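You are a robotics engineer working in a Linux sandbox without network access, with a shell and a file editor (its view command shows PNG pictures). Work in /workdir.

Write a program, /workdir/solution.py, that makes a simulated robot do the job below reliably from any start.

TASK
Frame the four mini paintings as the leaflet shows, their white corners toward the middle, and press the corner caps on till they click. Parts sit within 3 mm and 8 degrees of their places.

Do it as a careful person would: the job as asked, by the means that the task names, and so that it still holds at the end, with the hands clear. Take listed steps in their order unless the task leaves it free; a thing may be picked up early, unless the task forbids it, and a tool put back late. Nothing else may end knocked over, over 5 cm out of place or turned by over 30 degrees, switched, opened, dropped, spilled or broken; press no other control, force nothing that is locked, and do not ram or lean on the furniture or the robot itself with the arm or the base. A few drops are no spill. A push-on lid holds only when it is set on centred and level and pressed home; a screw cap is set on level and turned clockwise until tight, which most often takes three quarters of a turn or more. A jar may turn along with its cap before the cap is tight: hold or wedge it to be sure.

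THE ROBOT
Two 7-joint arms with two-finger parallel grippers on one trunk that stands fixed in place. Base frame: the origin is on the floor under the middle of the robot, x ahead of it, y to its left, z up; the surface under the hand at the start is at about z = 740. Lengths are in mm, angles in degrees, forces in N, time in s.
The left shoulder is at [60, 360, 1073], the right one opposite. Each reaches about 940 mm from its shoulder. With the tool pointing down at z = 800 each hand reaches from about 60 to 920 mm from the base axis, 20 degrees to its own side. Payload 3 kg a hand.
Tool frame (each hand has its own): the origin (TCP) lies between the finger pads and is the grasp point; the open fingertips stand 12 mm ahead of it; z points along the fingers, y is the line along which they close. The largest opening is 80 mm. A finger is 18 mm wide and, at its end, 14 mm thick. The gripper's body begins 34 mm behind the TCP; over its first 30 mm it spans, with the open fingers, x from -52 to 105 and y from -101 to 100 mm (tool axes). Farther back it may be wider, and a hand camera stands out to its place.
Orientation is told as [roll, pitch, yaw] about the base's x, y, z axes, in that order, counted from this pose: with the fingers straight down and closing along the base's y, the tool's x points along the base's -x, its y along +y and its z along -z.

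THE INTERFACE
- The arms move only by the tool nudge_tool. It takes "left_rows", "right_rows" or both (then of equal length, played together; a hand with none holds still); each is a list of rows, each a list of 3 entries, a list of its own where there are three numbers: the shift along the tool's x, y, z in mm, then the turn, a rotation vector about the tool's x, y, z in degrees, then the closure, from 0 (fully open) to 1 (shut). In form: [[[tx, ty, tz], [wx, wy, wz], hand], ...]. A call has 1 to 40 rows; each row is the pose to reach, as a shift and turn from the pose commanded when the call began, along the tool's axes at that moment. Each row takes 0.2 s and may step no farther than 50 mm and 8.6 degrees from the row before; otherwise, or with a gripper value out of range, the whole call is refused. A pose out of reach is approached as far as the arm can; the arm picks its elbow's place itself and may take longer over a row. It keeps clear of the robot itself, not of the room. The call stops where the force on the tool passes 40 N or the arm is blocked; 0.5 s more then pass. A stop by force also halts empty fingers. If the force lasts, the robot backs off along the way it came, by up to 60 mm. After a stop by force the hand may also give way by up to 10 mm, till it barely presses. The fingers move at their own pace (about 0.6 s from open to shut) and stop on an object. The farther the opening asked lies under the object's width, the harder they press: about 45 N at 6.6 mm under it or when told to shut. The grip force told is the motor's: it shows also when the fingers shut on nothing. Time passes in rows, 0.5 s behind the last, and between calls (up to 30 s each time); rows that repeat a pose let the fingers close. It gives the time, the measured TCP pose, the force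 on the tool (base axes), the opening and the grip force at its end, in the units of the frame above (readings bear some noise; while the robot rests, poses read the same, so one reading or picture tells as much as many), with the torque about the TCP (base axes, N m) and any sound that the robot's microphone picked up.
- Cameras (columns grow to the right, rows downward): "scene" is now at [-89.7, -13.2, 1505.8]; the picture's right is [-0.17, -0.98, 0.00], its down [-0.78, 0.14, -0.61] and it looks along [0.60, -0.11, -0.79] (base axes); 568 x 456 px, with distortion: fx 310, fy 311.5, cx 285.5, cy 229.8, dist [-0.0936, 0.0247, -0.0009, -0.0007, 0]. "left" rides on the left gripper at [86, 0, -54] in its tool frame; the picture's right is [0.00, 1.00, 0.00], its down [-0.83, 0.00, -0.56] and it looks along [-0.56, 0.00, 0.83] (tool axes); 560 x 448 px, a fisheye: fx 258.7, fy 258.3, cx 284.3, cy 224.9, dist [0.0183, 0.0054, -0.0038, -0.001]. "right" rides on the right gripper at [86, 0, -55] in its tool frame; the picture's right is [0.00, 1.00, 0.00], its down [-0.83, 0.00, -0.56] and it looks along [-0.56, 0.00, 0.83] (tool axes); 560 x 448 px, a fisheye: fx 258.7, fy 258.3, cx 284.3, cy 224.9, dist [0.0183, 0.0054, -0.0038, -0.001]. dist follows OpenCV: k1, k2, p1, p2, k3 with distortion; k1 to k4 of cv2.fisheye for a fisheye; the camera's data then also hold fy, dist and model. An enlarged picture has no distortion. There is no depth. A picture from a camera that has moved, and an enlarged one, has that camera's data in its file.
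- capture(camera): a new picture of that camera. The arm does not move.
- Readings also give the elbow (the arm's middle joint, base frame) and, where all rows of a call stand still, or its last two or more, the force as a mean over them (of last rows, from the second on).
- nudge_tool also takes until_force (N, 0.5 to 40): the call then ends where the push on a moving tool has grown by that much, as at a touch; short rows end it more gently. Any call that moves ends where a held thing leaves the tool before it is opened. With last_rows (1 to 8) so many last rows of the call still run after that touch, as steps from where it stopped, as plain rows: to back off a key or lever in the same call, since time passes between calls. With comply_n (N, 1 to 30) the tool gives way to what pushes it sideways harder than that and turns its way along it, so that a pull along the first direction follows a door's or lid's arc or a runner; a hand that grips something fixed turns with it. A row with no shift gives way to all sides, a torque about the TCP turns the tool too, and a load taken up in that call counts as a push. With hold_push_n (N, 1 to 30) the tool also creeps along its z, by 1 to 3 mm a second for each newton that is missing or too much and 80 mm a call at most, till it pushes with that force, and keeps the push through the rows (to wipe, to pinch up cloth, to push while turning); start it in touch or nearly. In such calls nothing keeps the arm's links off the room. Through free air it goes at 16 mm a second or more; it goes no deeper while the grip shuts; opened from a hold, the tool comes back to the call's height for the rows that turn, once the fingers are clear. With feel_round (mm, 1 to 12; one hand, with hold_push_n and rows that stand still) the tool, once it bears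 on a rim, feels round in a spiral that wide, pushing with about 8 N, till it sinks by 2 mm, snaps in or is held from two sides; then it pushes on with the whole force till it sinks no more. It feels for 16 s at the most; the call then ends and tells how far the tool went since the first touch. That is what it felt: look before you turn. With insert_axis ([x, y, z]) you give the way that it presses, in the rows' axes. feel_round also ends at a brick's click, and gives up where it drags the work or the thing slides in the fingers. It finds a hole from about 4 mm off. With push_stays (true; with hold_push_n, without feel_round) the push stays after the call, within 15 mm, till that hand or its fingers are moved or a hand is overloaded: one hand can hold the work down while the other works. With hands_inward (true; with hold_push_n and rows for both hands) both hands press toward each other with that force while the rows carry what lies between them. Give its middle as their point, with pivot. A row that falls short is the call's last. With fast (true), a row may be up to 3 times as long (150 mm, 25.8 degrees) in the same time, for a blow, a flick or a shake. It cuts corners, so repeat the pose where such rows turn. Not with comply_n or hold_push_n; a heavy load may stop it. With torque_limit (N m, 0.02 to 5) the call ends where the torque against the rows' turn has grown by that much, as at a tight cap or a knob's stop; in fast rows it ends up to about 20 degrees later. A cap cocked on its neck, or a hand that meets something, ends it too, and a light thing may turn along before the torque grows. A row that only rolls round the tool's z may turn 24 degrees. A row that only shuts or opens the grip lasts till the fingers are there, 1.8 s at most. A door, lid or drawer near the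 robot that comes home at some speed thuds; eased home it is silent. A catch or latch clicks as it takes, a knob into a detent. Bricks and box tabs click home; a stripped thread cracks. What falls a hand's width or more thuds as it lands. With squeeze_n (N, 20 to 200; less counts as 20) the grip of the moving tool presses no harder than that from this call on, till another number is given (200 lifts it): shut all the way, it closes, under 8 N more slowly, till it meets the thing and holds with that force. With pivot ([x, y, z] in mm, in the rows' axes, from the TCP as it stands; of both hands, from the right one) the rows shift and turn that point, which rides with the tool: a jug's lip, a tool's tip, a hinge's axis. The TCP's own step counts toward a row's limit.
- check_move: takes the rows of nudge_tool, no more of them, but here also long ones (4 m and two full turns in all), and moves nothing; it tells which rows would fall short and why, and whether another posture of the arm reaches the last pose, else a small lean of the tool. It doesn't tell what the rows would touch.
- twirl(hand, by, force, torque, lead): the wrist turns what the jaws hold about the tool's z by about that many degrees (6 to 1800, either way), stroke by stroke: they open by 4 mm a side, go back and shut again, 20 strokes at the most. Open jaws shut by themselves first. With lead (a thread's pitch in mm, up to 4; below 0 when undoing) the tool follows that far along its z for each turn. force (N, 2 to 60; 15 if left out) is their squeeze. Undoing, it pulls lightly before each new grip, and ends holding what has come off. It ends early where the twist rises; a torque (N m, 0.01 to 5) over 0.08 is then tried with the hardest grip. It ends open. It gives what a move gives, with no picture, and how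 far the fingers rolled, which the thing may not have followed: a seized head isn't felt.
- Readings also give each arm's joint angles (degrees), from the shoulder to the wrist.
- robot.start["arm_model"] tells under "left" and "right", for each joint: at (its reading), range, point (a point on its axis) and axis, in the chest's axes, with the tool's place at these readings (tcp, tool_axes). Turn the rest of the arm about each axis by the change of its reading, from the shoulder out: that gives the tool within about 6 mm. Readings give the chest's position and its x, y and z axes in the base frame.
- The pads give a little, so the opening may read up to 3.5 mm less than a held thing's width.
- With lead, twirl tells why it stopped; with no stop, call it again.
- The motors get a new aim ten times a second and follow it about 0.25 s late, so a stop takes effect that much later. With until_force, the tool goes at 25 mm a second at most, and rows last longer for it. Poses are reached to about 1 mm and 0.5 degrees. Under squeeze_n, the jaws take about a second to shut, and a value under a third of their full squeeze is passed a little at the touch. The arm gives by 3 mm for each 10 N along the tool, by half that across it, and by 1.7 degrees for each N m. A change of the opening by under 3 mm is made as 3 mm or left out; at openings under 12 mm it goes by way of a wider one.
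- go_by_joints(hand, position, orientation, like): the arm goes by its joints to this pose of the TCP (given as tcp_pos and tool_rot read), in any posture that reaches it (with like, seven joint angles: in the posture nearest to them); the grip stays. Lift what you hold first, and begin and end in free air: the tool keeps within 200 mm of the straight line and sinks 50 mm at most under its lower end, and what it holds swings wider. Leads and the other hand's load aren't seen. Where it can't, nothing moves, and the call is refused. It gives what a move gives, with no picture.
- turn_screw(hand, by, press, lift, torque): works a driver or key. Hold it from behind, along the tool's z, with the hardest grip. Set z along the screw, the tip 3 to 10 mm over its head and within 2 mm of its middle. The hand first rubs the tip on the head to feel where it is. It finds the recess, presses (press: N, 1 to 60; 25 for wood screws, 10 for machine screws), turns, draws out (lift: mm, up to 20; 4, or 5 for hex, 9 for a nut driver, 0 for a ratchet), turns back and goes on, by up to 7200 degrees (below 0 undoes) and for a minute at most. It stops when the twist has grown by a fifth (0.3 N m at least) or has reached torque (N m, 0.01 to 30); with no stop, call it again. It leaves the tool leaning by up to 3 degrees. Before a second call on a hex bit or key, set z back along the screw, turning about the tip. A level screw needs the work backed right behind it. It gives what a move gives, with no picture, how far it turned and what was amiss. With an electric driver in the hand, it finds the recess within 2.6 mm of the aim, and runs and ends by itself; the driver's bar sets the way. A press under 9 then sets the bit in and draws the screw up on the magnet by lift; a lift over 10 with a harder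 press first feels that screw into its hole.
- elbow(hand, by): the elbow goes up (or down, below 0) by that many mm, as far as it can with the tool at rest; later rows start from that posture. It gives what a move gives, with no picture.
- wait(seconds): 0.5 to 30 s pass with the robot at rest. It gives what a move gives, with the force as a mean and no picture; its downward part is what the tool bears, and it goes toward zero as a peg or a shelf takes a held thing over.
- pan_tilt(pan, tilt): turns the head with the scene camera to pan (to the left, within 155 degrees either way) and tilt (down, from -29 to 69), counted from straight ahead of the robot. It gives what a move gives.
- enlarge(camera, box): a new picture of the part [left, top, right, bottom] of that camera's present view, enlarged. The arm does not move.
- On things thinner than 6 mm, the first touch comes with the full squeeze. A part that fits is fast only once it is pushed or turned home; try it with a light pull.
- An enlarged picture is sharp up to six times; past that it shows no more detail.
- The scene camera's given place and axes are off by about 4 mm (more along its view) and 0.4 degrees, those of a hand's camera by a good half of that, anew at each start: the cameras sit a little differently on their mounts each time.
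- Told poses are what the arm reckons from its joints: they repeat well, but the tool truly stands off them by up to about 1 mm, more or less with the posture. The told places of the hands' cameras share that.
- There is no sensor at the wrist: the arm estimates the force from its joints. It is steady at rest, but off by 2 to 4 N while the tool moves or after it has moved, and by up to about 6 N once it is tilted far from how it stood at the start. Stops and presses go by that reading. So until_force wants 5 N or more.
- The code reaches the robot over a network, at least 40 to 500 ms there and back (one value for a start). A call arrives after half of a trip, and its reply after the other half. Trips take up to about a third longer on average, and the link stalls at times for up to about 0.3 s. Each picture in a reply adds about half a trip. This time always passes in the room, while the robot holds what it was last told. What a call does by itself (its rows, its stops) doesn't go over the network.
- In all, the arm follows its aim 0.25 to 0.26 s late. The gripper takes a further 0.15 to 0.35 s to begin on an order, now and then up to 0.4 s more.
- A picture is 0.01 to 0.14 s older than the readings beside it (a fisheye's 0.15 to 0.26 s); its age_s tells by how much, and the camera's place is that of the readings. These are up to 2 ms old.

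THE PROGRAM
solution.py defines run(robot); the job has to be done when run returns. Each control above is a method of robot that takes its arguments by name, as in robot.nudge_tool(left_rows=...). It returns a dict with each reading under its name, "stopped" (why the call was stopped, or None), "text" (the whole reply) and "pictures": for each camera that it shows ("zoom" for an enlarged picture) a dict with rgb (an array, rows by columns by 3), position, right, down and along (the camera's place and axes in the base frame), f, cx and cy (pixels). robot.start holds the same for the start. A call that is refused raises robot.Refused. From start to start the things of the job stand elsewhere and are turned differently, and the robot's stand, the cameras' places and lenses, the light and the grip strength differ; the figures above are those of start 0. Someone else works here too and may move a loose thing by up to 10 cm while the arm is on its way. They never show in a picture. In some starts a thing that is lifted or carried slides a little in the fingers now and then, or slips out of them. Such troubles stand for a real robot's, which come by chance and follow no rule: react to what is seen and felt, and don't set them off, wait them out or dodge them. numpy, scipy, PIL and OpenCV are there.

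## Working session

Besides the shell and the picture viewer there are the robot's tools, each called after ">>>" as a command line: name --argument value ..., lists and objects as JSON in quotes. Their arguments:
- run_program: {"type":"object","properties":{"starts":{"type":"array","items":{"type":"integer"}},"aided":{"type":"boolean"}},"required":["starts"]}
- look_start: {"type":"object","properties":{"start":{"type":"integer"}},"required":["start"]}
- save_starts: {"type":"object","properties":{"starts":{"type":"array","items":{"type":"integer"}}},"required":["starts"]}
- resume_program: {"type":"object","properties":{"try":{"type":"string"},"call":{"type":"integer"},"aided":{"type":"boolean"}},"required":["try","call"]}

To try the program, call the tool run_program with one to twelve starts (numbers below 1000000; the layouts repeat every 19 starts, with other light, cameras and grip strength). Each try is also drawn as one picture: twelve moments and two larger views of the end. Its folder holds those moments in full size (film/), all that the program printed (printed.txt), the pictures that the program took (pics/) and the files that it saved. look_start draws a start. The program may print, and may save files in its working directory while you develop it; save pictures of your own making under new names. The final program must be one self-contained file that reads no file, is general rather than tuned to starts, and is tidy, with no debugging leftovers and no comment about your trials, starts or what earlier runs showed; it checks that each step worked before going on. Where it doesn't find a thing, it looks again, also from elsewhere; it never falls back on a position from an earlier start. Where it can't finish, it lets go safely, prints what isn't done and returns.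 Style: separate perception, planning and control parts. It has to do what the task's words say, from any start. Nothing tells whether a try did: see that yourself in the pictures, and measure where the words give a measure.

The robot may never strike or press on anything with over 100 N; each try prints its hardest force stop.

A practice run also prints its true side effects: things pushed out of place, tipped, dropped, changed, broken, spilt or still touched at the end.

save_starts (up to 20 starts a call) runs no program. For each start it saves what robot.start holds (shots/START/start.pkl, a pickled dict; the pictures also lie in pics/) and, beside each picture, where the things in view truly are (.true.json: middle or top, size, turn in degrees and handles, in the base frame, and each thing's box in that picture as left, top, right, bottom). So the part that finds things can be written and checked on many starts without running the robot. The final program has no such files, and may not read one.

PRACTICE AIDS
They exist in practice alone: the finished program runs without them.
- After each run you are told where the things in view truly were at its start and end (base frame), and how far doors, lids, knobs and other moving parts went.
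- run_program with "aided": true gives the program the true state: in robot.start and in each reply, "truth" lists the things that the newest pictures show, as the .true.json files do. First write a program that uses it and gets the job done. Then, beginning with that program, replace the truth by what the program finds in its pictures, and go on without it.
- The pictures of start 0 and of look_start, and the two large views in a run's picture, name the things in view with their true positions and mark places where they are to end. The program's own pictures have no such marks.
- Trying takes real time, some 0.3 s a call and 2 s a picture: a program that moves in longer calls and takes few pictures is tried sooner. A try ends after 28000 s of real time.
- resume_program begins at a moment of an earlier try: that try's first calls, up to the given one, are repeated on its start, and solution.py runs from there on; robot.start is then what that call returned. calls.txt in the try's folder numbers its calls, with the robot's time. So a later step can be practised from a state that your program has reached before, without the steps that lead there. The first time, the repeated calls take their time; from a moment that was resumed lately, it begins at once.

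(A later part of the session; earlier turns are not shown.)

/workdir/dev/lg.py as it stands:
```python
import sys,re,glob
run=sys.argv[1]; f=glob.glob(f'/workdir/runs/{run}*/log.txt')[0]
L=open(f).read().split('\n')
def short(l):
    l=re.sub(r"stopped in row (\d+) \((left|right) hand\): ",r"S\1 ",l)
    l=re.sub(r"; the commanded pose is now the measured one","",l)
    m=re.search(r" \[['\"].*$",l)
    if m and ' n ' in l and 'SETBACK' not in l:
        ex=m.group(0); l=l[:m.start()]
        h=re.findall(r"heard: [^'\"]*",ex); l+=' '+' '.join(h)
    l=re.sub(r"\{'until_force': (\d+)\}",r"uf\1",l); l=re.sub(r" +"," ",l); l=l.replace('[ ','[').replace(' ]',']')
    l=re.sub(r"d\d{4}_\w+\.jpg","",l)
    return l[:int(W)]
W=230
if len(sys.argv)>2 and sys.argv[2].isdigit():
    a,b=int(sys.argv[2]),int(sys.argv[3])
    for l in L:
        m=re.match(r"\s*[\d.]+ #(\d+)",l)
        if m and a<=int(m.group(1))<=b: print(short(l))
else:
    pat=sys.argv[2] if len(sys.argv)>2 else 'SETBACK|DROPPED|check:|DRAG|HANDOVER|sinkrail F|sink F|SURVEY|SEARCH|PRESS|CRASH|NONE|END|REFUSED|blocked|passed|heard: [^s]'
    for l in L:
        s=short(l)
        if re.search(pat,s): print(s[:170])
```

View /workdir/runs/024_start131/film.png

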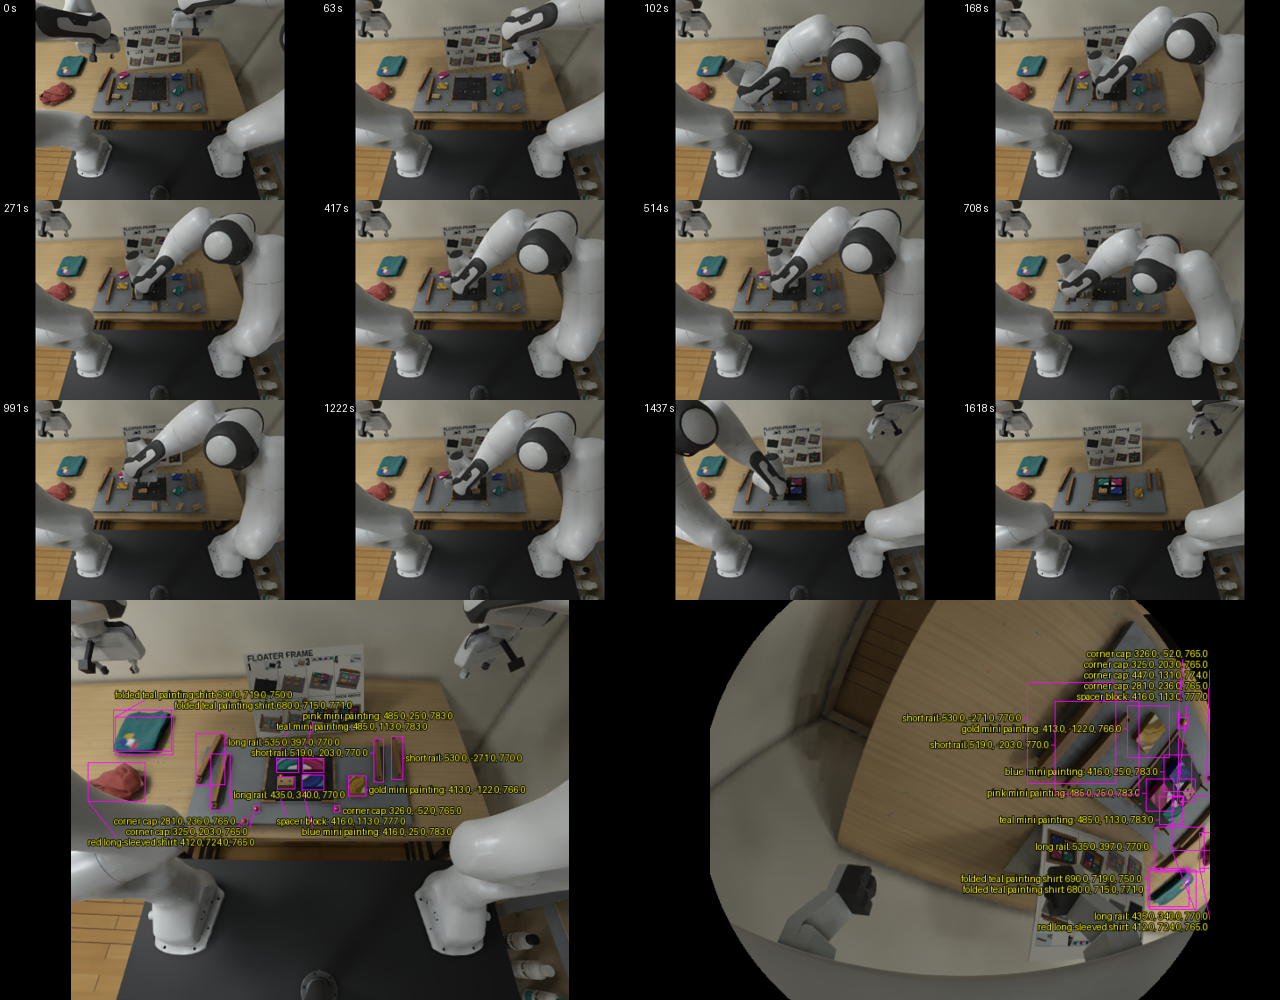

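```bash
cd /workdir; sed -n 280,382p src/f_find.py; ls runs/024_start131/ | grep -E "p00[3-6]"; cat dev/lib4.py
```

```text
class Trace:
    """Where a picture shows a kind's tint that no known thing explains (1), and where it shows another (-1).

    It is a chart of the board's plane round some spots. Its points are given in the board's frame.
    """

    def __init__(self, kind, picture, board, known, spots):
        self.eye = apply(inverse(board), picture.eye)
        self.low, high = spots[:, :2].min(0) - 90, spots[:, :2].max(0) + 90
        self.cell = (high - self.low).max() / 260
        xs, ys = (np.arange(self.low[k], high[k], self.cell) for k in (0, 1))
        cells = grid(xs, ys, [0])
        points = apply(board, cells)
        values = picture.shows(points) * (2 * likeness(picture.colours(points), kind.tint) - 1)
        covered = solids_of(known).hide(picture.eye, points)
        values[covered] = np.maximum(values[covered], -0.4)
        if kind.tint in WARM_TINTS:
            warm = solids_of([part for part in known if part.kind.tint in WARM_TINTS]).grown(1.5)
            rows = np.nonzero(values > 0)[0]
            values[rows] *= ~(warm + fittings_boxes().moved(board)).hide(picture.eye, points[rows])
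            values[rows] *= off_board(cells[rows]).max(1) < -2
        self.values = np.pad(cv2.GaussianBlur(values.reshape(len(xs), -1), (0, 0), 3 / self.cell), 1)

    def at(self, points):
        """The trace along the rays through points."""
        rays = points - self.eye
        charted = self.eye[:2] + rays[..., :2] * self.eye[2] / np.maximum(-rays[..., 2:], 1)
        cells = np.clip(np.rint((charted - self.low) / self.cell).astype(int) + 1, 0, np.array(self.values.shape) - 1)
        return self.values[cells[..., 0], cells[..., 1]]


def skin(kind):
    """Points spread over a part's faces, and their normals, each as long as the area that it stands for."""
    counts = np.clip(np.rint(kind.half / 6), 2, 12)
    points, normals = [], []
    for axis, side in itertools.product(range(3), (-1, 1)):
        face = grid(*[[side] if k == axis else (2 * np.arange(counts[k]) + 1) / counts[k] - 1 for k in range(3)])
        points.append(face * kind.half)
        normals += [side * np.eye(3)[axis] * np.prod(kind.size) / kind.size[axis] / len(face)] * len(face)
    return np.vstack(points), np.array(normals)


def covering_poses(kind, traces, spots):
    """Poses over the spots, at any tilt, in which a part covers the traces well, the best first. A random search."""
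    points, normals = skin(kind)
    random = np.random.default_rng(0)

    def cover(frames):
        placed = apply_each(frames, points)
        ways = [unit(np.einsum('ni,nij->nj', trace.eye - frames[:, :3, 3], frames[:, :3, :3])) for trace in traces]
        total = sum(np.sum(trace.at(placed) * np.maximum(way @ normals.T, 0), axis=1) for trace, way in zip(traces, ways))
        floor = np.where(off_board(placed).max(-1) > 0, -BOARD_THICKNESS, 0.0)
        return np.where(np.all(placed[..., 2] > floor - 2, axis=1), total, -np.inf)

    middles = (spots[:, None] + np.outer(np.arange(6, 40, 5), EZ)).reshape(-1, 3)
    seen = sum(trace.at(middles) for trace in traces)
    middles = random.choice(middles[seen >= seen.max() - 0.4 * abs(seen.max())], 6000)
    angles = random.normal(size=(len(middles), 3)) * (90, 12 if kind.slender else 30, 180)
    frames = poses(Rotation.from_euler('xyz', angles, degrees=True).as_matrix(), middles)
    scores, levers = piecewise(cover, frames, 1500), np.sqrt(kind.half @ kind.half - kind.half ** 2)
    for count, pace in ((1500, 8), (1000, 6), (600, 4), (300, 3), (200, 2), (100, 1.2)):
        best = np.argsort(-scores)[:count]
        frames, scores = frames[best], scores[best]
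        for _ in range(18):
            steps = pace * random.normal(size=(count, 6)) * (random.random((count, 6)) < 0.5)
            tried = frames @ poses(rot(np.degrees(steps[:, 3:] / levers)), steps[:, :3])
            rated = cover(tried)
            frames[rated > scores], scores = tried[rated > scores], np.maximum(scores, rated)
    return frames[np.argsort(-scores)[:np.sum(scores > np.abs(normals).sum() / 60)]]


def search_fallen(kind, pictures, board, known, spots, occluders):
    """Likely parts of a kind over the spots, also where they have fallen on other things."""
    if kind is CAP:
        return search_caps(pictures, board, spots, occluders + fittings_boxes().moved(board))
    frames = board @ covering_poses(kind, [Trace(kind, picture, board, known, spots) for picture in pictures], spots)
    spreads = frames[:, :3, :3] * kind.half @ frames[:, :3, :3].transpose(0, 2, 1)
    extents = np.hstack([frames[:, :3, 3], spreads.reshape(-1, 9)])
    found = []
    while len(frames) and len(found) < 12:
        views = nearest_views(pictures, frames[0, :3, 3])
        for roll in range(0, 360, 90 if kind.slender else 360) if views else ():
            frame = fit(kind.shape, frames[0] @ turn(EX, roll), views, (5, 5, 5, 12, 12, 12), (6, 4, 2.5, 1.5, 1), occluders)
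            found.append(judge(kind, frame, views, occluders))
        others = np.linalg.norm(extents - extents[0], axis=1) > 5
        frames, extents = frames[others], extents[others]
    return found


def whiteness(kind, frame, pictures, occluders):
    """How white a painting's white corner shows if it is at frame; a third where no picture shows that face."""
    points = apply(frame, kind.white_corner * np.array([[1, 1, 1], [0.88, 1, 1], [1, 0.82, 1], [1.08, 1.1, 1]]))
    facing = [picture for picture in pictures if unit(picture.eye - points[0]) @ frame[:3, 2] > 0.2]

    def rate(picture, rows):
        colours = picture.colours(points[rows, None])
        return likeness(colours, 'neutral') * np.clip((colours.mean(-1) - 0.8) / 0.5, 0, 1), 1.0

    shown = any(picture.shows(points, occluders).any() for picture in facing)
    return over_views(facing, points[:, None], rate, occluders).mean() if shown else 0.3


p0036_find.pkl
p0036_state.pkl
p0036_truth.pkl
p0040_ex.pkl
p0040_exs.pkl
p0052_find.pkl
p0052_truth.pkl
p0055_find.pkl
p0055_state.pkl
p0055_truth.pkl
p0059_ex.pkl
p0059_exs.pkl
p0062_ex.pkl
p0062_exs.pkl
p0062_noplan.pkl
p0063_state.pkl
p0067_ex.pkl
p0067_exs.pkl
exec(open('/workdir/dev/lib3.py').read())
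import glob
BY={k.name:k for k in KINDS}
def pic_of(d):
    p=Picture.__new__(Picture); p.__dict__.update(d); p.rgb=d['rgb'].astype(np.float32); p.size=np.array(p.rgb.shape[1::-1]); p.blinds=Boxes(*d['blinds']); p._blurred={}; return p
def ld(run,n,name): return pickle.load(open(glob.glob(f'/workdir/runs/{run}*/p{n:04d}_{name}.pkl')[0],'rb'))
def ortho(pic,frame,xs,ys,z,res=0.05):
    X,Y=np.meshgrid(np.arange(xs[0],xs[1],res),np.arange(ys[1],ys[0],-res))
    P=apply(frame,np.stack([X,Y,np.full_like(X,z)],-1)); uv=pic.project(P)[0].astype(np.float32)
    im=cv2.remap(pic.rgb,uv,None,cv2.INTER_CUBIC); im=(255*(np.clip(im,0,255)[...,::-1]/255.)**0.7).astype(np.uint8).copy()
    for x in range(int(xs[0])+1,int(xs[1])):
        u=int((x-xs[0])/res); cv2.line(im,(u,0),(u,14 if x%5==0 else 6),(0,0,255))
        if x%5==0: cv2.putText(im,str(x),(u-10,28),0,0.4,(0,0,255))
    for y in range(int(ys[0])+1,int(ys[1])):
        v=int((ys[1]-y)/res); cv2.line(im,(0,v),(14 if y%5==0 else 6,v),(0,0,255))
        if y%5==0: cv2.putText(im,str(y),(16,v+4),0,0.4,(0,0,255))
    return im
def job_of(st,n=0):
    job=Job.__new__(Job); job.hands=[Hand(Fake(n),k) for k in ('left','right')]; sc=job.scene=Scene(st['board']); job.planner=Planner(sc,job.hands)
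    sc.leaflet=Boxes(*st['leaflet']); sc.surveyed_board=st.get('datum',st['board'])
    for name,fr,score,place,held,det,sb in st['parts']:
        k=BY[name]; sc.parts.append(Part(k,fr,score,None if place is None else [p for p in k.places if np.allclose(p,place)][0],held,det,sb))
    for h,d in zip(job.hands,st['hands']):
        h.reach.failed=d.pop('failed'); l=d.pop('load'); h.__dict__.update(d)
        if l: h.load=Load(sc.parts[l[0]],*l[1:])
    return job
```

```bash
cd /workdir; python3 dev/lg.py 024_start128 | cut -c1-130 | awk '{k=$3 $4 $5 $6 $7; if (k==p) {n++} else {if(n) print "   ... x" n; n=0; print}; p=k}' | head -60; echo; python3 dev/lg.py 024_start132 | cut -c1-130
```

```text
 0.0 #0 SURVEY (300,)
 0.0 #0 SETBACK no way to the side ['survey', 'look_round', 'view', 'travel', 'park']
   ... x2
 10.8 #6 SETBACK no view ['advance', 'survey', 'look_round', 'view']
 10.8 #6 SETBACK no way to the side ['survey', 'look_round', 'view', 'travel', 'park']
   ... x2
 21.3 #12 SETBACK no view ['advance', 'survey', 'look_round', 'view']
 21.3 #12 SETBACK no way to the side ['survey', 'look_round', 'view', 'travel', 'park']
   ... x2
 31.8 #18 SETBACK no view ['advance', 'survey', 'look_round', 'view']
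 31.8 #18 SETBACK no way to the side ['survey', 'look_round', 'view', 'travel', 'park']
   ... x2
 42.3 #24 SETBACK no view ['advance', 'survey', 'look_round', 'view']
 45.5 #26 SETBACK no way there ['survey', 'look_round', 'view', 'travel']
   ... x2
 50.6 #29 SETBACK no view ['advance', 'survey', 'look_round', 'view']
 50.6 #29 SETBACK no way there ['survey', 'look_round', 'view', 'travel']
   ... x2
 56.0 #32 SETBACK no view ['advance', 'survey', 'look_round', 'view']
 56.0 #32 SETBACK no way there ['survey', 'look_round', 'view', 'travel']
   ... x2
 61.3 #35 SETBACK no view ['advance', 'survey', 'look_round', 'view']
 61.3 #35 SETBACK no way there ['survey', 'look_round', 'view', 'travel']
   ... x2
 66.6 #38 SETBACK no view ['advance', 'survey', 'look_round', 'view']
 66.6 #38 SETBACK no way to the side ['survey', 'overview', 'withdraw', 'park']
   ... x1
 76.0 #46 SURVEY (250,)
 76.0 #46 SETBACK no way to the side ['survey', 'look_round', 'view', 'travel', 'park']
   ... x2
 82.2 #49 SETBACK no view ['advance', 'survey', 'look_round', 'view']
 82.2 #49 SETBACK no way to the side ['survey', 'look_round', 'view', 'travel', 'park']
   ... x2
 87.7 #52 SETBACK no view ['advance', 'survey', 'look_round', 'view']
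 87.7 #52 SETBACK no way to the side ['survey', 'look_round', 'view', 'travel', 'park']
   ... x2
 93.2 #55 SETBACK no view ['advance', 'survey', 'look_round', 'view']
 93.2 #55 SETBACK no way to the side ['survey', 'look_round', 'view', 'travel', 'park']
   ... x2
 98.7 #58 SETBACK no view ['advance', 'survey', 'look_round', 'view']
 98.7 #58 SETBACK no way there ['survey', 'look_round', 'view', 'travel']
   ... x2
 104.0 #61 SETBACK no view ['advance', 'survey', 'look_round', 'view']
 104.0 #61 SETBACK no way there ['survey', 'look_round', 'view', 'travel']
   ... x2
 109.2 #64 SETBACK no view ['advance', 'survey', 'look_round', 'view']
 109.2 #64 SETBACK no way there ['survey', 'look_round', 'view', 'travel']
   ... x2
 114.6 #67 SETBACK no view ['advance', 'survey', 'look_round', 'view']
 114.6 #67 SETBACK no way there ['survey', 'look_round', 'view', 'travel']
   ... x2
 119.9 #70 SETBACK no view ['advance', 'survey', 'look_round', 'view']
 119.9 #70 SETBACK no way to the side ['survey', 'overview', 'withdraw', 'park']
   ... x1
 129.4 #78 SURVEY (340,)
 129.4 #78 SETBACK no way to the side ['survey', 'look_round', 'view', 'travel', 'park']
   ... x2
 135.6 #81 SETBACK no view ['advance', 'survey', 'look_round', 'view']
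 135.6 #81 SETBACK no way to the side ['survey', 'look_round', 'view', 'travel', 'park']
   ... x2

 0.0 #0 SURVEY (300,)
 143.6 #118 SETBACK the jaws did not get the part ['advance', 'fetch', 'take']
 153.3 #129 SEARCH NEAR
 153.3 #130 SETBACK the part is not where it was ['advance', 'fetch', 'inspect']
 168.3 #141 SEARCH NEAR
 168.3 #142 SETBACK the part is not where it was ['advance', 'fetch', 'inspect']
 270.9 #218 SEARCH NEAR
 270.9 #219 SETBACK the part is not where it was ['advance', 'fetch', 'inspect']
 343.0 #276 SEARCH NEAR
 360.2 #286 SETBACK the part is not where it was ['advance', 'fetch', 'inspect']
 370.7 #296 SEARCH NEAR
 370.7 #297 SETBACK the part is not where it was ['advance', 'fetch', 'inspect']
 667.4 #538 SETBACK the part does not sit on its place ['advance', 'deliver', 'fit_in', 'confirm']
 677.0 #546 first NONE
 677.0 #546 SETBACK no good hold ['assemble', 'advance', 'fetch']
 679.1 #547 first NONE
 692.1 #555 SEARCH NEAR
 692.1 #556 SETBACK the part is not where it was ['advance', 'fetch', 'inspect', 'inspect']
 754.7 #605 first NONE
 754.7 #605 SETBACK no good hold ['assemble', 'advance', 'fetch']
 758.8 #607 first NONE
 765.1 #617 first NONE
 765.1 #617 SETBACK no good hold ['assemble', 'advance', 'fetch']
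 837.9 #664 PRESS HOME
 849.3 #671 first NONE
 864.9 #683 SEARCH NEAR
 864.9 #684 SETBACK the part is not where it was ['advance', 'fetch', 'inspect']
 932.6 #733 END cpu 140 maxrss 242
```

```bash
cd /workdir; python3 dev/lg.py 024_start128 0 14 | cut -c1-220; python3 dev/lg.py 024_start128 "SURVEY|board \[|found|END" | head -50; ls runs/024_start128 | head -30
```

```text
 0.0 #0 SURVEY (300,)
 0.0 #0 SETBACK no way to the side ['survey', 'look_round', 'view', 'travel', 'park']
 2.2 #1 l n 5 to [410.7 367.1 1020.] err [0. 0. 0.] 0.0 F [0.0, 0.0, 0.0] gap 80.0 q [-5 -32 4 158 2 54 -3] 
 3.9 #2 r n 5 to [689.4 -33.7 1010.3] err [0. 0.1 0.] 0.0 F [0.2, -0.3, 0.0] gap 80.0 q [24 32 5 82 -3 66 29] 
 3.9 #2 SETBACK no way to the side ['survey', 'look_round', 'view', 'travel', 'park']
 5.7 #3 l n 5 to [410.7 367.1 1020.] err [0. 0. 0.] 0.0 F [0.2, 0.1, 0.0] gap 80.0 q [-5 -32 4 158 2 54 -3] 
 7.3 #4 r n 5 to [689.4 -33.6 1010.3] err [0. -0.1 0.] 0.0 F [0.2, -0.2, 0.1] gap 80.0 q [24 32 5 82 -3 66 29] 
 7.3 #4 SETBACK no way to the side ['survey', 'look_round', 'view', 'travel', 'park']
 9.1 #5 l n 5 to [410.7 367.1 1020.] err [0. 0. 0.] 0.0 F [0.0, -0.1, 0.0] gap 80.0 q [-5 -32 4 158 2 54 -3] 
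 10.8 #6 r n 5 to [689.4 -33.7 1010.3] err [0. 0. 0.] 0.0 F [0.1, -0.2, 0.1] gap 80.0 q [24 32 5 82 -3 66 29] 
 10.8 #6 SETBACK no view ['advance', 'survey', 'look_round', 'view']
 10.8 #6 SETBACK no way to the side ['survey', 'look_round', 'view', 'travel', 'park']
 12.7 #7 l n 5 to [410.7 367.1 1020.] err [0. 0. 0.] 0.0 F [0.1, -0.1, 0.1] gap 80.0 q [-5 -32 4 158 2 54 -3] 
 14.3 #8 r n 5 to [689.4 -33.7 1010.3] err [0. 0.1 0.] 0.0 F [0.1, -0.2, 0.0] gap 80.0 q [24 32 5 82 -3 66 29] 
 14.3 #8 SETBACK no way to the side ['survey', 'look_round', 'view', 'travel', 'park']
 16.1 #9 l n 5 to [410.7 367.1 1020.] err [0. 0. 0.] 0.0 F [0.0, -0.1, 0.0] gap 80.0 q [-5 -32 4 158 2 54 -3] 
 17.8 #10 r n 5 to [689.4 -33.6 1010.3] err [0. -0.1 0.] 0.0 F [0.1, -0.2, -0.1] gap 80.0 q [24 32 5 82 -3 66 29] 
 17.8 #10 SETBACK no way to the side ['survey', 'look_round', 'view', 'travel', 'park']
 19.6 #11 l n 5 to [410.7 367.1 1020.] err [0. 0. 0.] 0.0 F [0.1, -0.1, 0.2] gap 80.0 q [-5 -32 4 158 2 54 -3] 
 21.3 #12 r n 5 to [689.4 -33.7 1010.3] err [0. 0.1 0.] 0.0 F [0.2, -0.2, -0.1] gap 80.0 q [24 32 5 82 -3 66 29] 
 21.3 #12 SETBACK no view ['advance', 'survey', 'look_round', 'view']
 21.3 #12 SETBACK no way to the side ['survey', 'look_round', 'view', 'travel', 'park']
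 23.1 #13 l n 5 to [410.7 367.1 1020.] err [0. 0. 0.] 0.0 F [0.1, 0.0, 0.3] gap 80.0 q [-5 -32 4 158 2 54 -3] 
 24.8 #14 r n 5 to [689.4 -33.6 1010.3] err [0. 0. 0.] 0.0 F [0.1, -0.2, -0.1] gap 80.0 q [24 32 5 82 -3 66 29] 
 24.8 #14 SETBACK no way to the side ['survey', 'look_round', 'view', 'travel', 'park']
 0.0 #0 SURVEY (300,)
 76.0 #46 board [445. 115. 758.] 0.0 mounts [array([0., 0., 0.]), array([-0., 0., 0.])]
 76.0 #46 SURVEY (250,)
 129.4 #78 board [445. 115. 758.] 0.0 mounts [array([0., 0., 0.]), array([-0., 0., 0.])]
 129.4 #78 SURVEY (340,)
 170.9 #108 found blue painting 0.61 [100.2 -190.4 8.1] y-90 t0 
 170.9 #108 found teal painting 0.55 [-99.2 -378.3 1.] y-167 t23 
 170.9 #108 found short rail 0.54 [-15.3 -270.4 12.2] y-0 t0 
 170.9 #108 found short rail 0.54 [59.8 -370.6 9.5] y33 t18 
 170.9 #108 found spacer 0.75 [-77.2 -193.5 10.2] y91 t0 
 170.9 #108 found spacer 0.66 [-152.3 -266.5 10.1] y141 t0 
 170.9 #108 found spacer 0.62 [-169.5 133.4 10.1] y149 t0 
 170.9 #108 found cap 0.70 [-195.5 -8. -11.3] y0 t0 
 170.9 #108 found cap 0.70 [165.7 24.1 -11.2] y0 t0 
 170.9 #108 found cap 0.68 [-195.1 -199.1 -11.3] y0 t0 
 170.9 #108 found cap 0.47 [99.2 -10.1 15.8] y0 t0 
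 170.9 #108 found spacer 0.39 [-71.3 186.3 16.7] y60 t1 
 170.9 #108 found gold painting 0.34 [6.4 156. 32.8] y108 t97 
 170.9 #108 board [451. 121. 756.7] 0.03 mounts [array([0., 0., 0.]), array([1.3, 1.7, 6.7])]
 214.2 #117 found cap 0.70 [163.9 20. 2.3] y0 t0 
 245.5 #131 found cap 0.70 [160.8 23.8 2.3] y0 t0 
 270.4 #144 found cap 0.70 [165.8 23.2 2.3] y-0 t0 
 270.4 #144 found pink painting 0.46 [100.5 190.4 8.9] y90 t1 
 307.8 #171 found cap 0.44 [96.3 141.4 6.8] y-0 t0 
 307.8 #171 found pink painting 0.52 [99.1 196.2 10.7] y90 t0 
 311.8 #174 found cap 0.70 [161. 23. 2.8] y-0 t0 
 311.8 #174 found pink painting 0.52 [100.2 191.3 9.1] y90 t0 
 389.3 #232 found cap 0.59 [100.2 4.6 15.7] y-0 t0 
 403.7 #242 found cap 0.70 [164.6 24. 4.8] y-0 t0 
 456.0 #281 found cap 0.70 [164.8 25. 5.2] y0 t0 
 476.4 #292 found cap 0.70 [165.7 22.4 5.2] y-0 t0 
 525.1 #318 found cap 0.70 [157. 28.4 5.2] y-0 t0 
 620.5 #374 sight board [-1.4 0. 1.2] target [-1.4 0.1 1.4] sup 0.71 
 659.3 #399 sight board [0.2 0.1 0.5] target [0.1 0.1 0.6] sup 0.70 
 686.4 #422 sight board [-0.7 0.1 0.2] target [-0.7 0. 0.2] sup 0.70 
 713.6 #445 sight board [-0.2 0.3 -0.5] target [-0.3 0.2 -0.5] sup 0.68 
 742.5 #469 sight board [0.4 0.1 -0.2] target [0.6 0. -0.2] sup 0.68 
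 777.2 #493 sight board [2.6 0.7 -1.4] target [2.9 1.3 -1.2] sup 0.43 
 805.1 #513 found gold painting 0.81 [15.4 190. 8.3] y-90 t0 
 825.6 #531 sight board [0.4 1.3 1.] target [0.6 1.4 1.3] sup 0.72 
 861.8 #556 sight board [-0.2 -0.7 -0.2] target [-0.4 -0.7 -0.2] sup 0.68 
 871.5 #563 SURVEY (280,)
 905.5 #595 found long rail 0.61 [-14.9 270.2 12.7] y0 t0 
 905.5 #595 found short rail 0.56 [60.3 -370.8 9.6] y33 t17 
 905.5 #595 found short rail 0.51 [-15.2 -270.4 12.6] y0 t0 
 905.5 #595 found cap 0.70 [-194.9 -8.9 -11.2] y0 t0 
 905.5 #595 found cap 0.66 [-173.2 201.9 6.8] y0 t0 
 905.5 #595 found cap 0.65 [165.2 23.3 -11.2] y0 t0 
 905.5 #595 found cap 0.64 [-194.9 -199.2 -11.3] y0 t0 
 905.5 #595 found long rail 0.50 [-14.8 325.4 12.6] y0 t0 
calls.txt
d0112_ex.jpg
d0115_ex.jpg
d0122_ex.jpg
d0125_ex.jpg
d0128_ex.jpg
d0138_ex.jpg
d0141_ex.jpg
d0149_ex.jpg
d0152_ex.jpg
d0158_ex.jpg
d0161_ex.jpg
d0166_ex.jpg
d0169_ex.jpg
d0179_ex.jpg
d0184_ex.jpg
d0190_ex.jpg
d0193_ex.jpg
d0198_ex.jpg
d0204_ex.jpg
d0209_ex.jpg
d0212_ex.jpg
d0218_ex.jpg
d0221_ex.jpg
d0227_ex.jpg
d0230_ex.jpg
d0237_ex.jpg
d0240_ex.jpg
d0247_ex.jpg
d0252_ex.jpg
```

View /workdir/runs/024_start128/film.png

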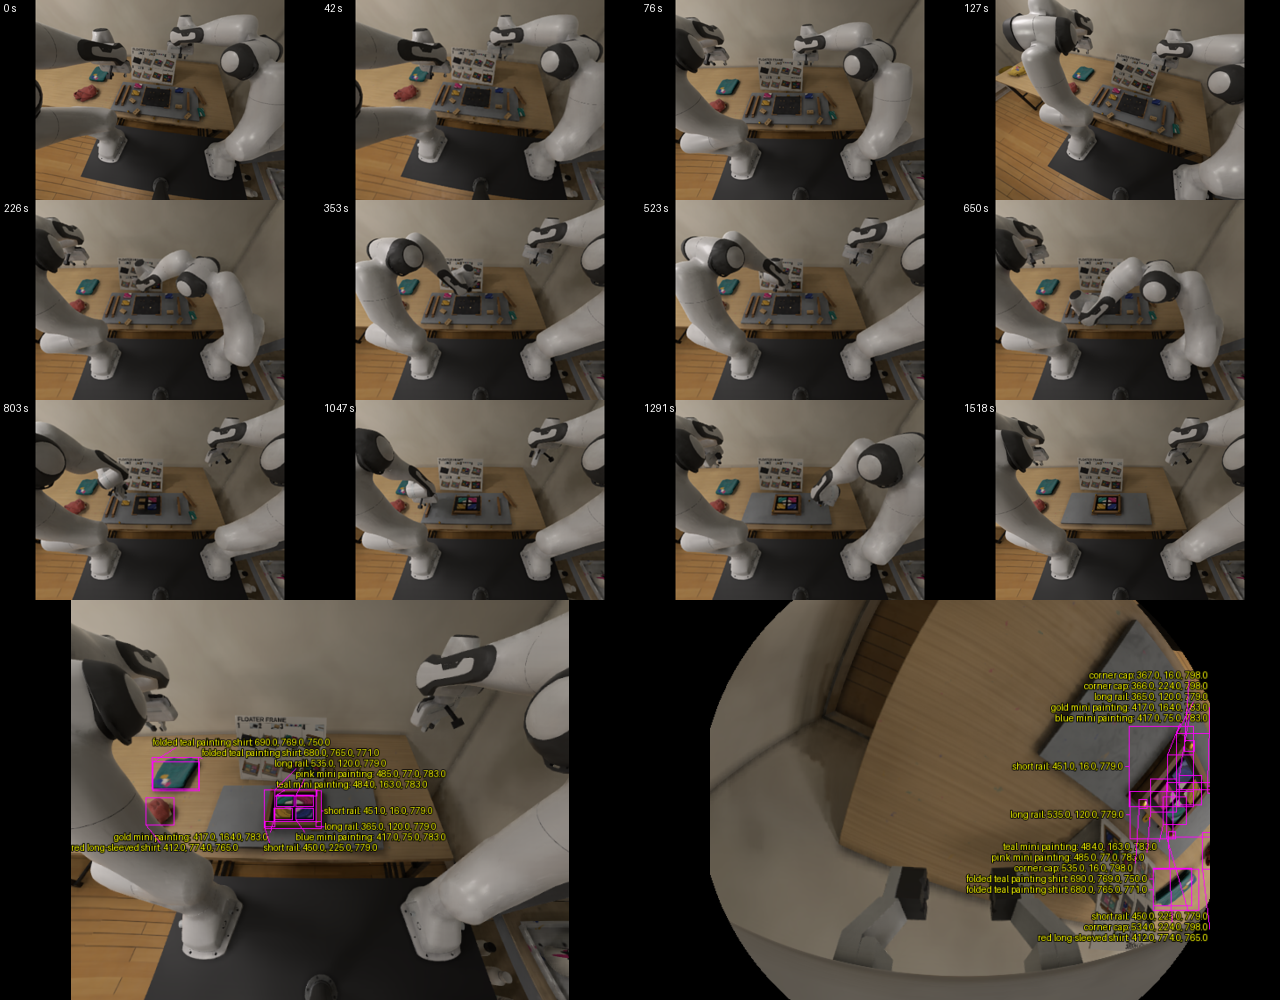

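```bash
cd /workdir; cat src/h_control.py; cat src/c_robot.py
```

```text
# ======================================================================================
# Control: the hands
# ======================================================================================

class Setback(Exception):
    """A step went otherwise than planned. The job then looks again and tries anew."""


@dataclass
class Load:
    """A part between the jaws, with the tool's pose in the part's frame."""

    part: Part
    grip: np.ndarray
    width: float
    tries: int = 0


class Hand:
    """One arm with its gripper and its camera. pose is where the tool is, aim where it was last told to be."""

    def __init__(self, robot, side):
        self.robot, self.side = robot, side
        self.outward = 1 if side == 'left' else -1
        self.kinematics = Kinematics(robot.start, side)
        self.reach = Reach(self.kinematics)
        self.load, self.parked, self.opening, self.clicks = None, False, 80.0, 0
        self.read(robot.start)
        self.aim = self.pose
        self.lens = robot.start['pictures'][side]
        self.mount = self.told_mount = inverse(self.pose) @ told_frame(self.lens)
        self.grey, self.pad_pictures, self.calibrated = np.full(3, 100.0), [], False

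    def read(self, reply):
        angles = Rotation.from_euler('xyz', reply[f'{self.side}_tool_rot'], degrees=True)
        self.pose = pose(angles.as_matrix() @ TOOL_DOWN, reply[f'{self.side}_tcp_pos'])
        self.gap = reply[f'{self.side}_finger_gap']
        self.joints = np.array(reply[f'{self.side}_joint angles'])
        self.clicks += any(line.startswith('heard') and ('snap' in line or 'click' in line)
                           for line in reply['text'].splitlines())
        if self.load:
            self.load.part.frame = self.pose @ inverse(self.load.grip)

    def here(self):
        """The aim that would leave the tool where it is, without pressing on anything."""
        return pose(self.aim[:3, :3], self.pose[:3, 3])

    def body(self):
        """The hand and its load, in the tool's frame."""
        if self.load:
            return HAND + finger_boxes(self.gap) + self.load.part.kind.box.moved(inverse(self.load.grip))
        return HAND + finger_boxes(*sorted((self.gap, self.opening)))

    def holds_load(self):
        return -4 < self.gap - self.load.width < 2.5

    def check_load(self):
        if self.load and not self.holds_load():
            raise Setback('the part has slipped')

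    def rows(self, path):
        rows, before = [], np.zeros(3)
        for step in inverse(self.aim) @ np.array(path):
            short = rotvec(step)
            before = min(short, short - 360 * unit(short), key=lambda vector: np.linalg.norm(vector - before))
            rows.append([step[:3, 3].tolist(), before.tolist(), 1 - self.opening / 80])
        return {f'{self.side}_rows': rows}

    def can_follow(self, path):
        try:
            return 'every row is in reach' in self.robot.check_move(**self.rows(path))['text']
        except self.robot.Refused:
            return False

    def play(self, path, **options):
        """One call of nudge_tool. Returns why it was stopped, or None."""
        reply = self.robot.nudge_tool(**self.rows(path), **options)
        self.read(reply)
        self.aim = self.pose if reply['stopped'] or 'hold_push_n' in options else path[-1]
        self.parked = False
        return reply['stopped']

    def glide(self, path, **options):
        """One call through free air. What the arm misses the last pose by is made up for in the next call."""
        stopped = self.play(path, **options)
        distance, angle = apart(self.pose, self.aim)
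        self.aim = mixed(self.aim, self.pose, 0.4) if distance < 1.2 and angle < 1 else self.pose
        return stopped

    def go(self, *path, pace=45.0):
        """Go through the poses of a free path."""
        steps = dense([self.aim, *path], pace) + [path[-1]]
        for rows in pieces(steps, 32):
            stopped = self.glide(rows)
            if not stopped and 3 < apart(self.pose, rows[-1])[0] < 15:
                stopped = self.glide(dense([self.aim, rows[-1]], pace) + rows[-1:])
            self.check_load()
            distance, angle = apart(self.pose, rows[-1])
            if stopped or distance > 6 or angle > 3:
                self.reach.failed.append(path[-1])
                raise Setback(stopped or 'the arm fell short')

    def align(self, goal):
        """Go to a pose nearby as exactly as the arm can, and let the fingers get to their opening."""
        for _ in range(3):
            self.go(goal, pace=15)
            if max(apart(self.pose, goal)) < 0.4 and (self.load or abs(self.gap - self.opening) < 1):
                break

    def lower(self, goal, force):
        """Go slowly toward a pose until the hand meets that force. Returns how far it stays above the pose."""
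        self.play(dense([self.aim, goal], 2.5)[:40], until_force=force)
        self.check_load()
        return self.pose[2, 3] - goal[2, 3]

    def press(self, depth, force):
        """Push straight down with a force, or as hard as aiming that much deeper does."""
        self.play(dense([self.here(), raised(self.here(), -depth)], 2.5), until_force=force)

    def lean(self, way):
        """Aim a few millimetres beside where the load is held fast, so that the arm's give presses it that way."""
        self.play([shift(*step * way) @ self.here() for step in (0, 1.2, 2.4, 3.6, 3.6)])

    def rub(self, offsets, force):
        """Go through level offsets from here while bearing down with a force."""
        self.play([shift(*offset) @ self.aim for offset in offsets], hold_push_n=force)

    def feel_round(self, radius):
        """Bear down on what the load rests on and circle until it sinks."""
        self.play([self.aim] * 3, hold_push_n=10, feel_round=radius, insert_axis=(-self.aim[2, :3]).tolist())
        self.check_load()

    def set_opening(self, opening, **options):
        self.opening = float(np.clip(opening, 0, 80))
        self.play([self.aim], **options)

    def grip(self, load):
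        """Shut the jaws on a part. Returns whether they came to rest at its width."""
        self.set_opening(0, squeeze_n=45 if load.part.kind.slender else 30)
        if self.gap > load.width + 0.5:
            self.set_opening(0)
        self.load = load
        load.part.held = self.holds_load()
        if not load.part.held:
            self.load = None
        return load.part.held

    def release(self, opening):
        self.load.part.held, self.load = False, None
        for _ in range(3):
            self.set_opening(opening)
            if self.gap > opening - 1.2:
                break

    def raise_elbow(self):
        """Lift the elbow again if it has swung out to the side."""
        if abs(self.joints[2]) > 35:
            self.read(self.robot.elbow(hand=self.side, by=200))

    def enlarged(self, points):
        whole = Picture(self.lens, self.pose @ self.mount)
        pixels = whole.project(points)[0]
        middle, half = (pixels.min(0) + pixels.max(0)) / 2, np.clip(np.ptp(pixels, axis=0).max() / 2, 40, 150)
        low = np.clip(middle - half, 0, whole.size - 2 * half)
        return self.robot.enlarge(camera=self.side, box=[int(v) for v in (*low, *(low + 2 * half))])['pictures']['zoom']

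    def look(self, points=None):
        """A picture from the hand's camera, enlarged to the given points if there are any."""
        shot = self.robot.capture(camera=self.side)['pictures'][self.side] if points is None else self.enlarged(points)
        blinds = (finger_boxes(self.gap).grown(0.5) + PALM).moved(self.pose)
        return Picture(shot, self.pose @ self.mount, blinds, self.grey)

    def calibrate(self):
        """Work out where the camera truly sits, from how it has seen the wide open fingers, now and before."""
        for side in (-1, 1):
            pad = Boxes.spanning((-12, 12, *sorted((side * 34, side * 56)), -9, 15)).moved(self.pose)
            self.pad_pictures.append(Picture(self.enlarged(pad.corners()), self.told_mount))
        seen, score = find_pads(self.pad_pictures)
        self.mount = inverse(seen) @ self.told_mount
        self.calibrated = score > 0.7 and len(self.pad_pictures) >= 4
        if self.calibrated:
            self.pad_pictures.clear()


# ======================================================================================
# The robot's own shape and kinematics
# ======================================================================================

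TOOL_DOWN = np.diag([-1.0, 1.0, -1.0])


class Kinematics:
    """One arm's joints, from the model that the robot tells at the start."""

    def __init__(self, start, side):
        model = start['arm_model'][side]
        chest = pose(np.array(start['chest axes']).T, start['chest position'])
        self.home = np.array(model['at'])
        self.low, self.high = np.array(model['range']).T
        self.points = apply(chest, model['point'])
        self.axes = unit(np.array(model['axis']) @ chest[:3, :3].T)
        self.tool = chest @ pose(Rotation.from_matrix(np.array(model['tool_axes']).T).as_matrix(), model['tcp'])
        self.shoulder = self.points[1]

    def forward(self, joints):
        """For each row of joint angles: the tool's pose, and a point on each joint's axis with that axis."""
        count = len(joints)
        turns = rot(((joints - self.home)[:, :, None] * self.axes).reshape(-1, 3)).reshape(count, 7, 3, 3)
        frame = np.tile(np.eye(4), (count, 1, 1))
        step = frame.copy()
        points, lines = np.empty((2, count, 7, 3))
        for k in range(7):
            points[:, k] = frame[:, :3, :3] @ self.points[k] + frame[:, :3, 3]
            lines[:, k] = frame[:, :3, :3] @ self.axes[k]
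            step[:, :3, :3] = turns[:, k]
            step[:, :3, 3] = self.points[k] - turns[:, k] @ self.points[k]
            frame = frame @ step
        return frame @ self.tool, points, lines

    def solve(self, goals, margin=5.0):
        """Elbow-up joint angles for each goal, and whether they reach it."""
        goals = np.asarray(goals).reshape(-1, 4, 4)
        low, high = self.low + margin, self.high - margin
        low[3] += 25.0
        rest = np.array([0.0, 20.0, 0.0, 120.0, 0.0, 45.0, 0.0])
        joints = np.tile(rest, (len(goals), 1))
        way = goals[:, :3, 3] - 150 * goals[:, :3, 2] - self.shoulder
        joints[:, 0] = np.degrees(np.arctan2(way[:, 1], way[:, 0])) * self.axes[0, 2]
        tools, _, lines = self.forward(joints)
        local = tools[:, :3, :3].transpose(0, 2, 1) @ goals[:, :3, :3]
        twist = np.degrees(np.arctan2(local[:, 1, 0] - local[:, 0, 1], local[:, 0, 0] + local[:, 1, 1]))
        middle = (low[6] + high[6]) / 2
        joints[:, 6] = (twist * np.sum(lines[:, 6] * tools[:, :3, 2], 1) - middle + 180) % 360 - 180 + middle
        ease = np.array([1.0, 1.0, 0.4, 1.0, 1.0, 1.0, 1.0])
        for _ in range(45):
            joints = np.clip(joints, low, high)
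            tools, points, lines = self.forward(joints)
            error = np.hstack([(goals[:, :3, 3] - tools[:, :3, 3]) / 300,
                               np.radians(rotvec(goals[:, :3, :3] @ tools[:, :3, :3].transpose(0, 2, 1)))])
            if np.abs(error).max() < 2e-3:
                break
            rows = np.concatenate([np.cross(lines, tools[:, None, :3, 3] - points) / 300, lines], axis=2)
            free = np.tile(ease, (len(goals), 1))
            for _ in range(2):
                scaled = rows * free[:, :, None]
                normal = rows.transpose(0, 2, 1) @ scaled + 2e-3 * np.eye(6)
                step = np.degrees(scaled @ np.linalg.solve(normal, error[:, :, None]))[:, :, 0]
                free[((joints <= low) & (step < 0)) | ((joints >= high) & (step > 0))] = 0
            joints = joints + step * np.minimum(1, 15 / (np.abs(step).max(1, keepdims=True) + 1e-9))
        return np.clip(joints, low, high), (np.abs(error).max(1) < 4e-3) & (np.abs(joints[:, 2]) < 75)


def finger_boxes(gap, widest=None):
    """The fingers, in the tool's frame, over all openings from gap to widest."""
    inner, outer = gap / 2, (gap if widest is None else widest) / 2
    steps = ((0.0, 13.5, -6.0, 12.0), (3.0, 20.0, -14.0, -6.0), (7.0, 27.0, -34.0, -14.0))
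    return Boxes.spanning(*[(-9, 9, *sorted((side * (inner + near), side * (outer + far))), back, front)
                            for near, far, back, front in steps for side in (-1, 1)])


PALM = Boxes.spanning((-22, 22, -102, 102, -100, -34))
HAND = PALM + Boxes.spanning((-53, -22, -17, 17, -110, -58), (60, 106, -22, 22, -110, -42),
                             (-58, 58, -58, 58, -300, -112))


def arm_base_boxes(shoulder):
    return Boxes.spanning((-150, 85, -95, 95, -340, -110), (-130, 130, -130, 130, -110, 80)).moved(pose(None, shoulder))
```

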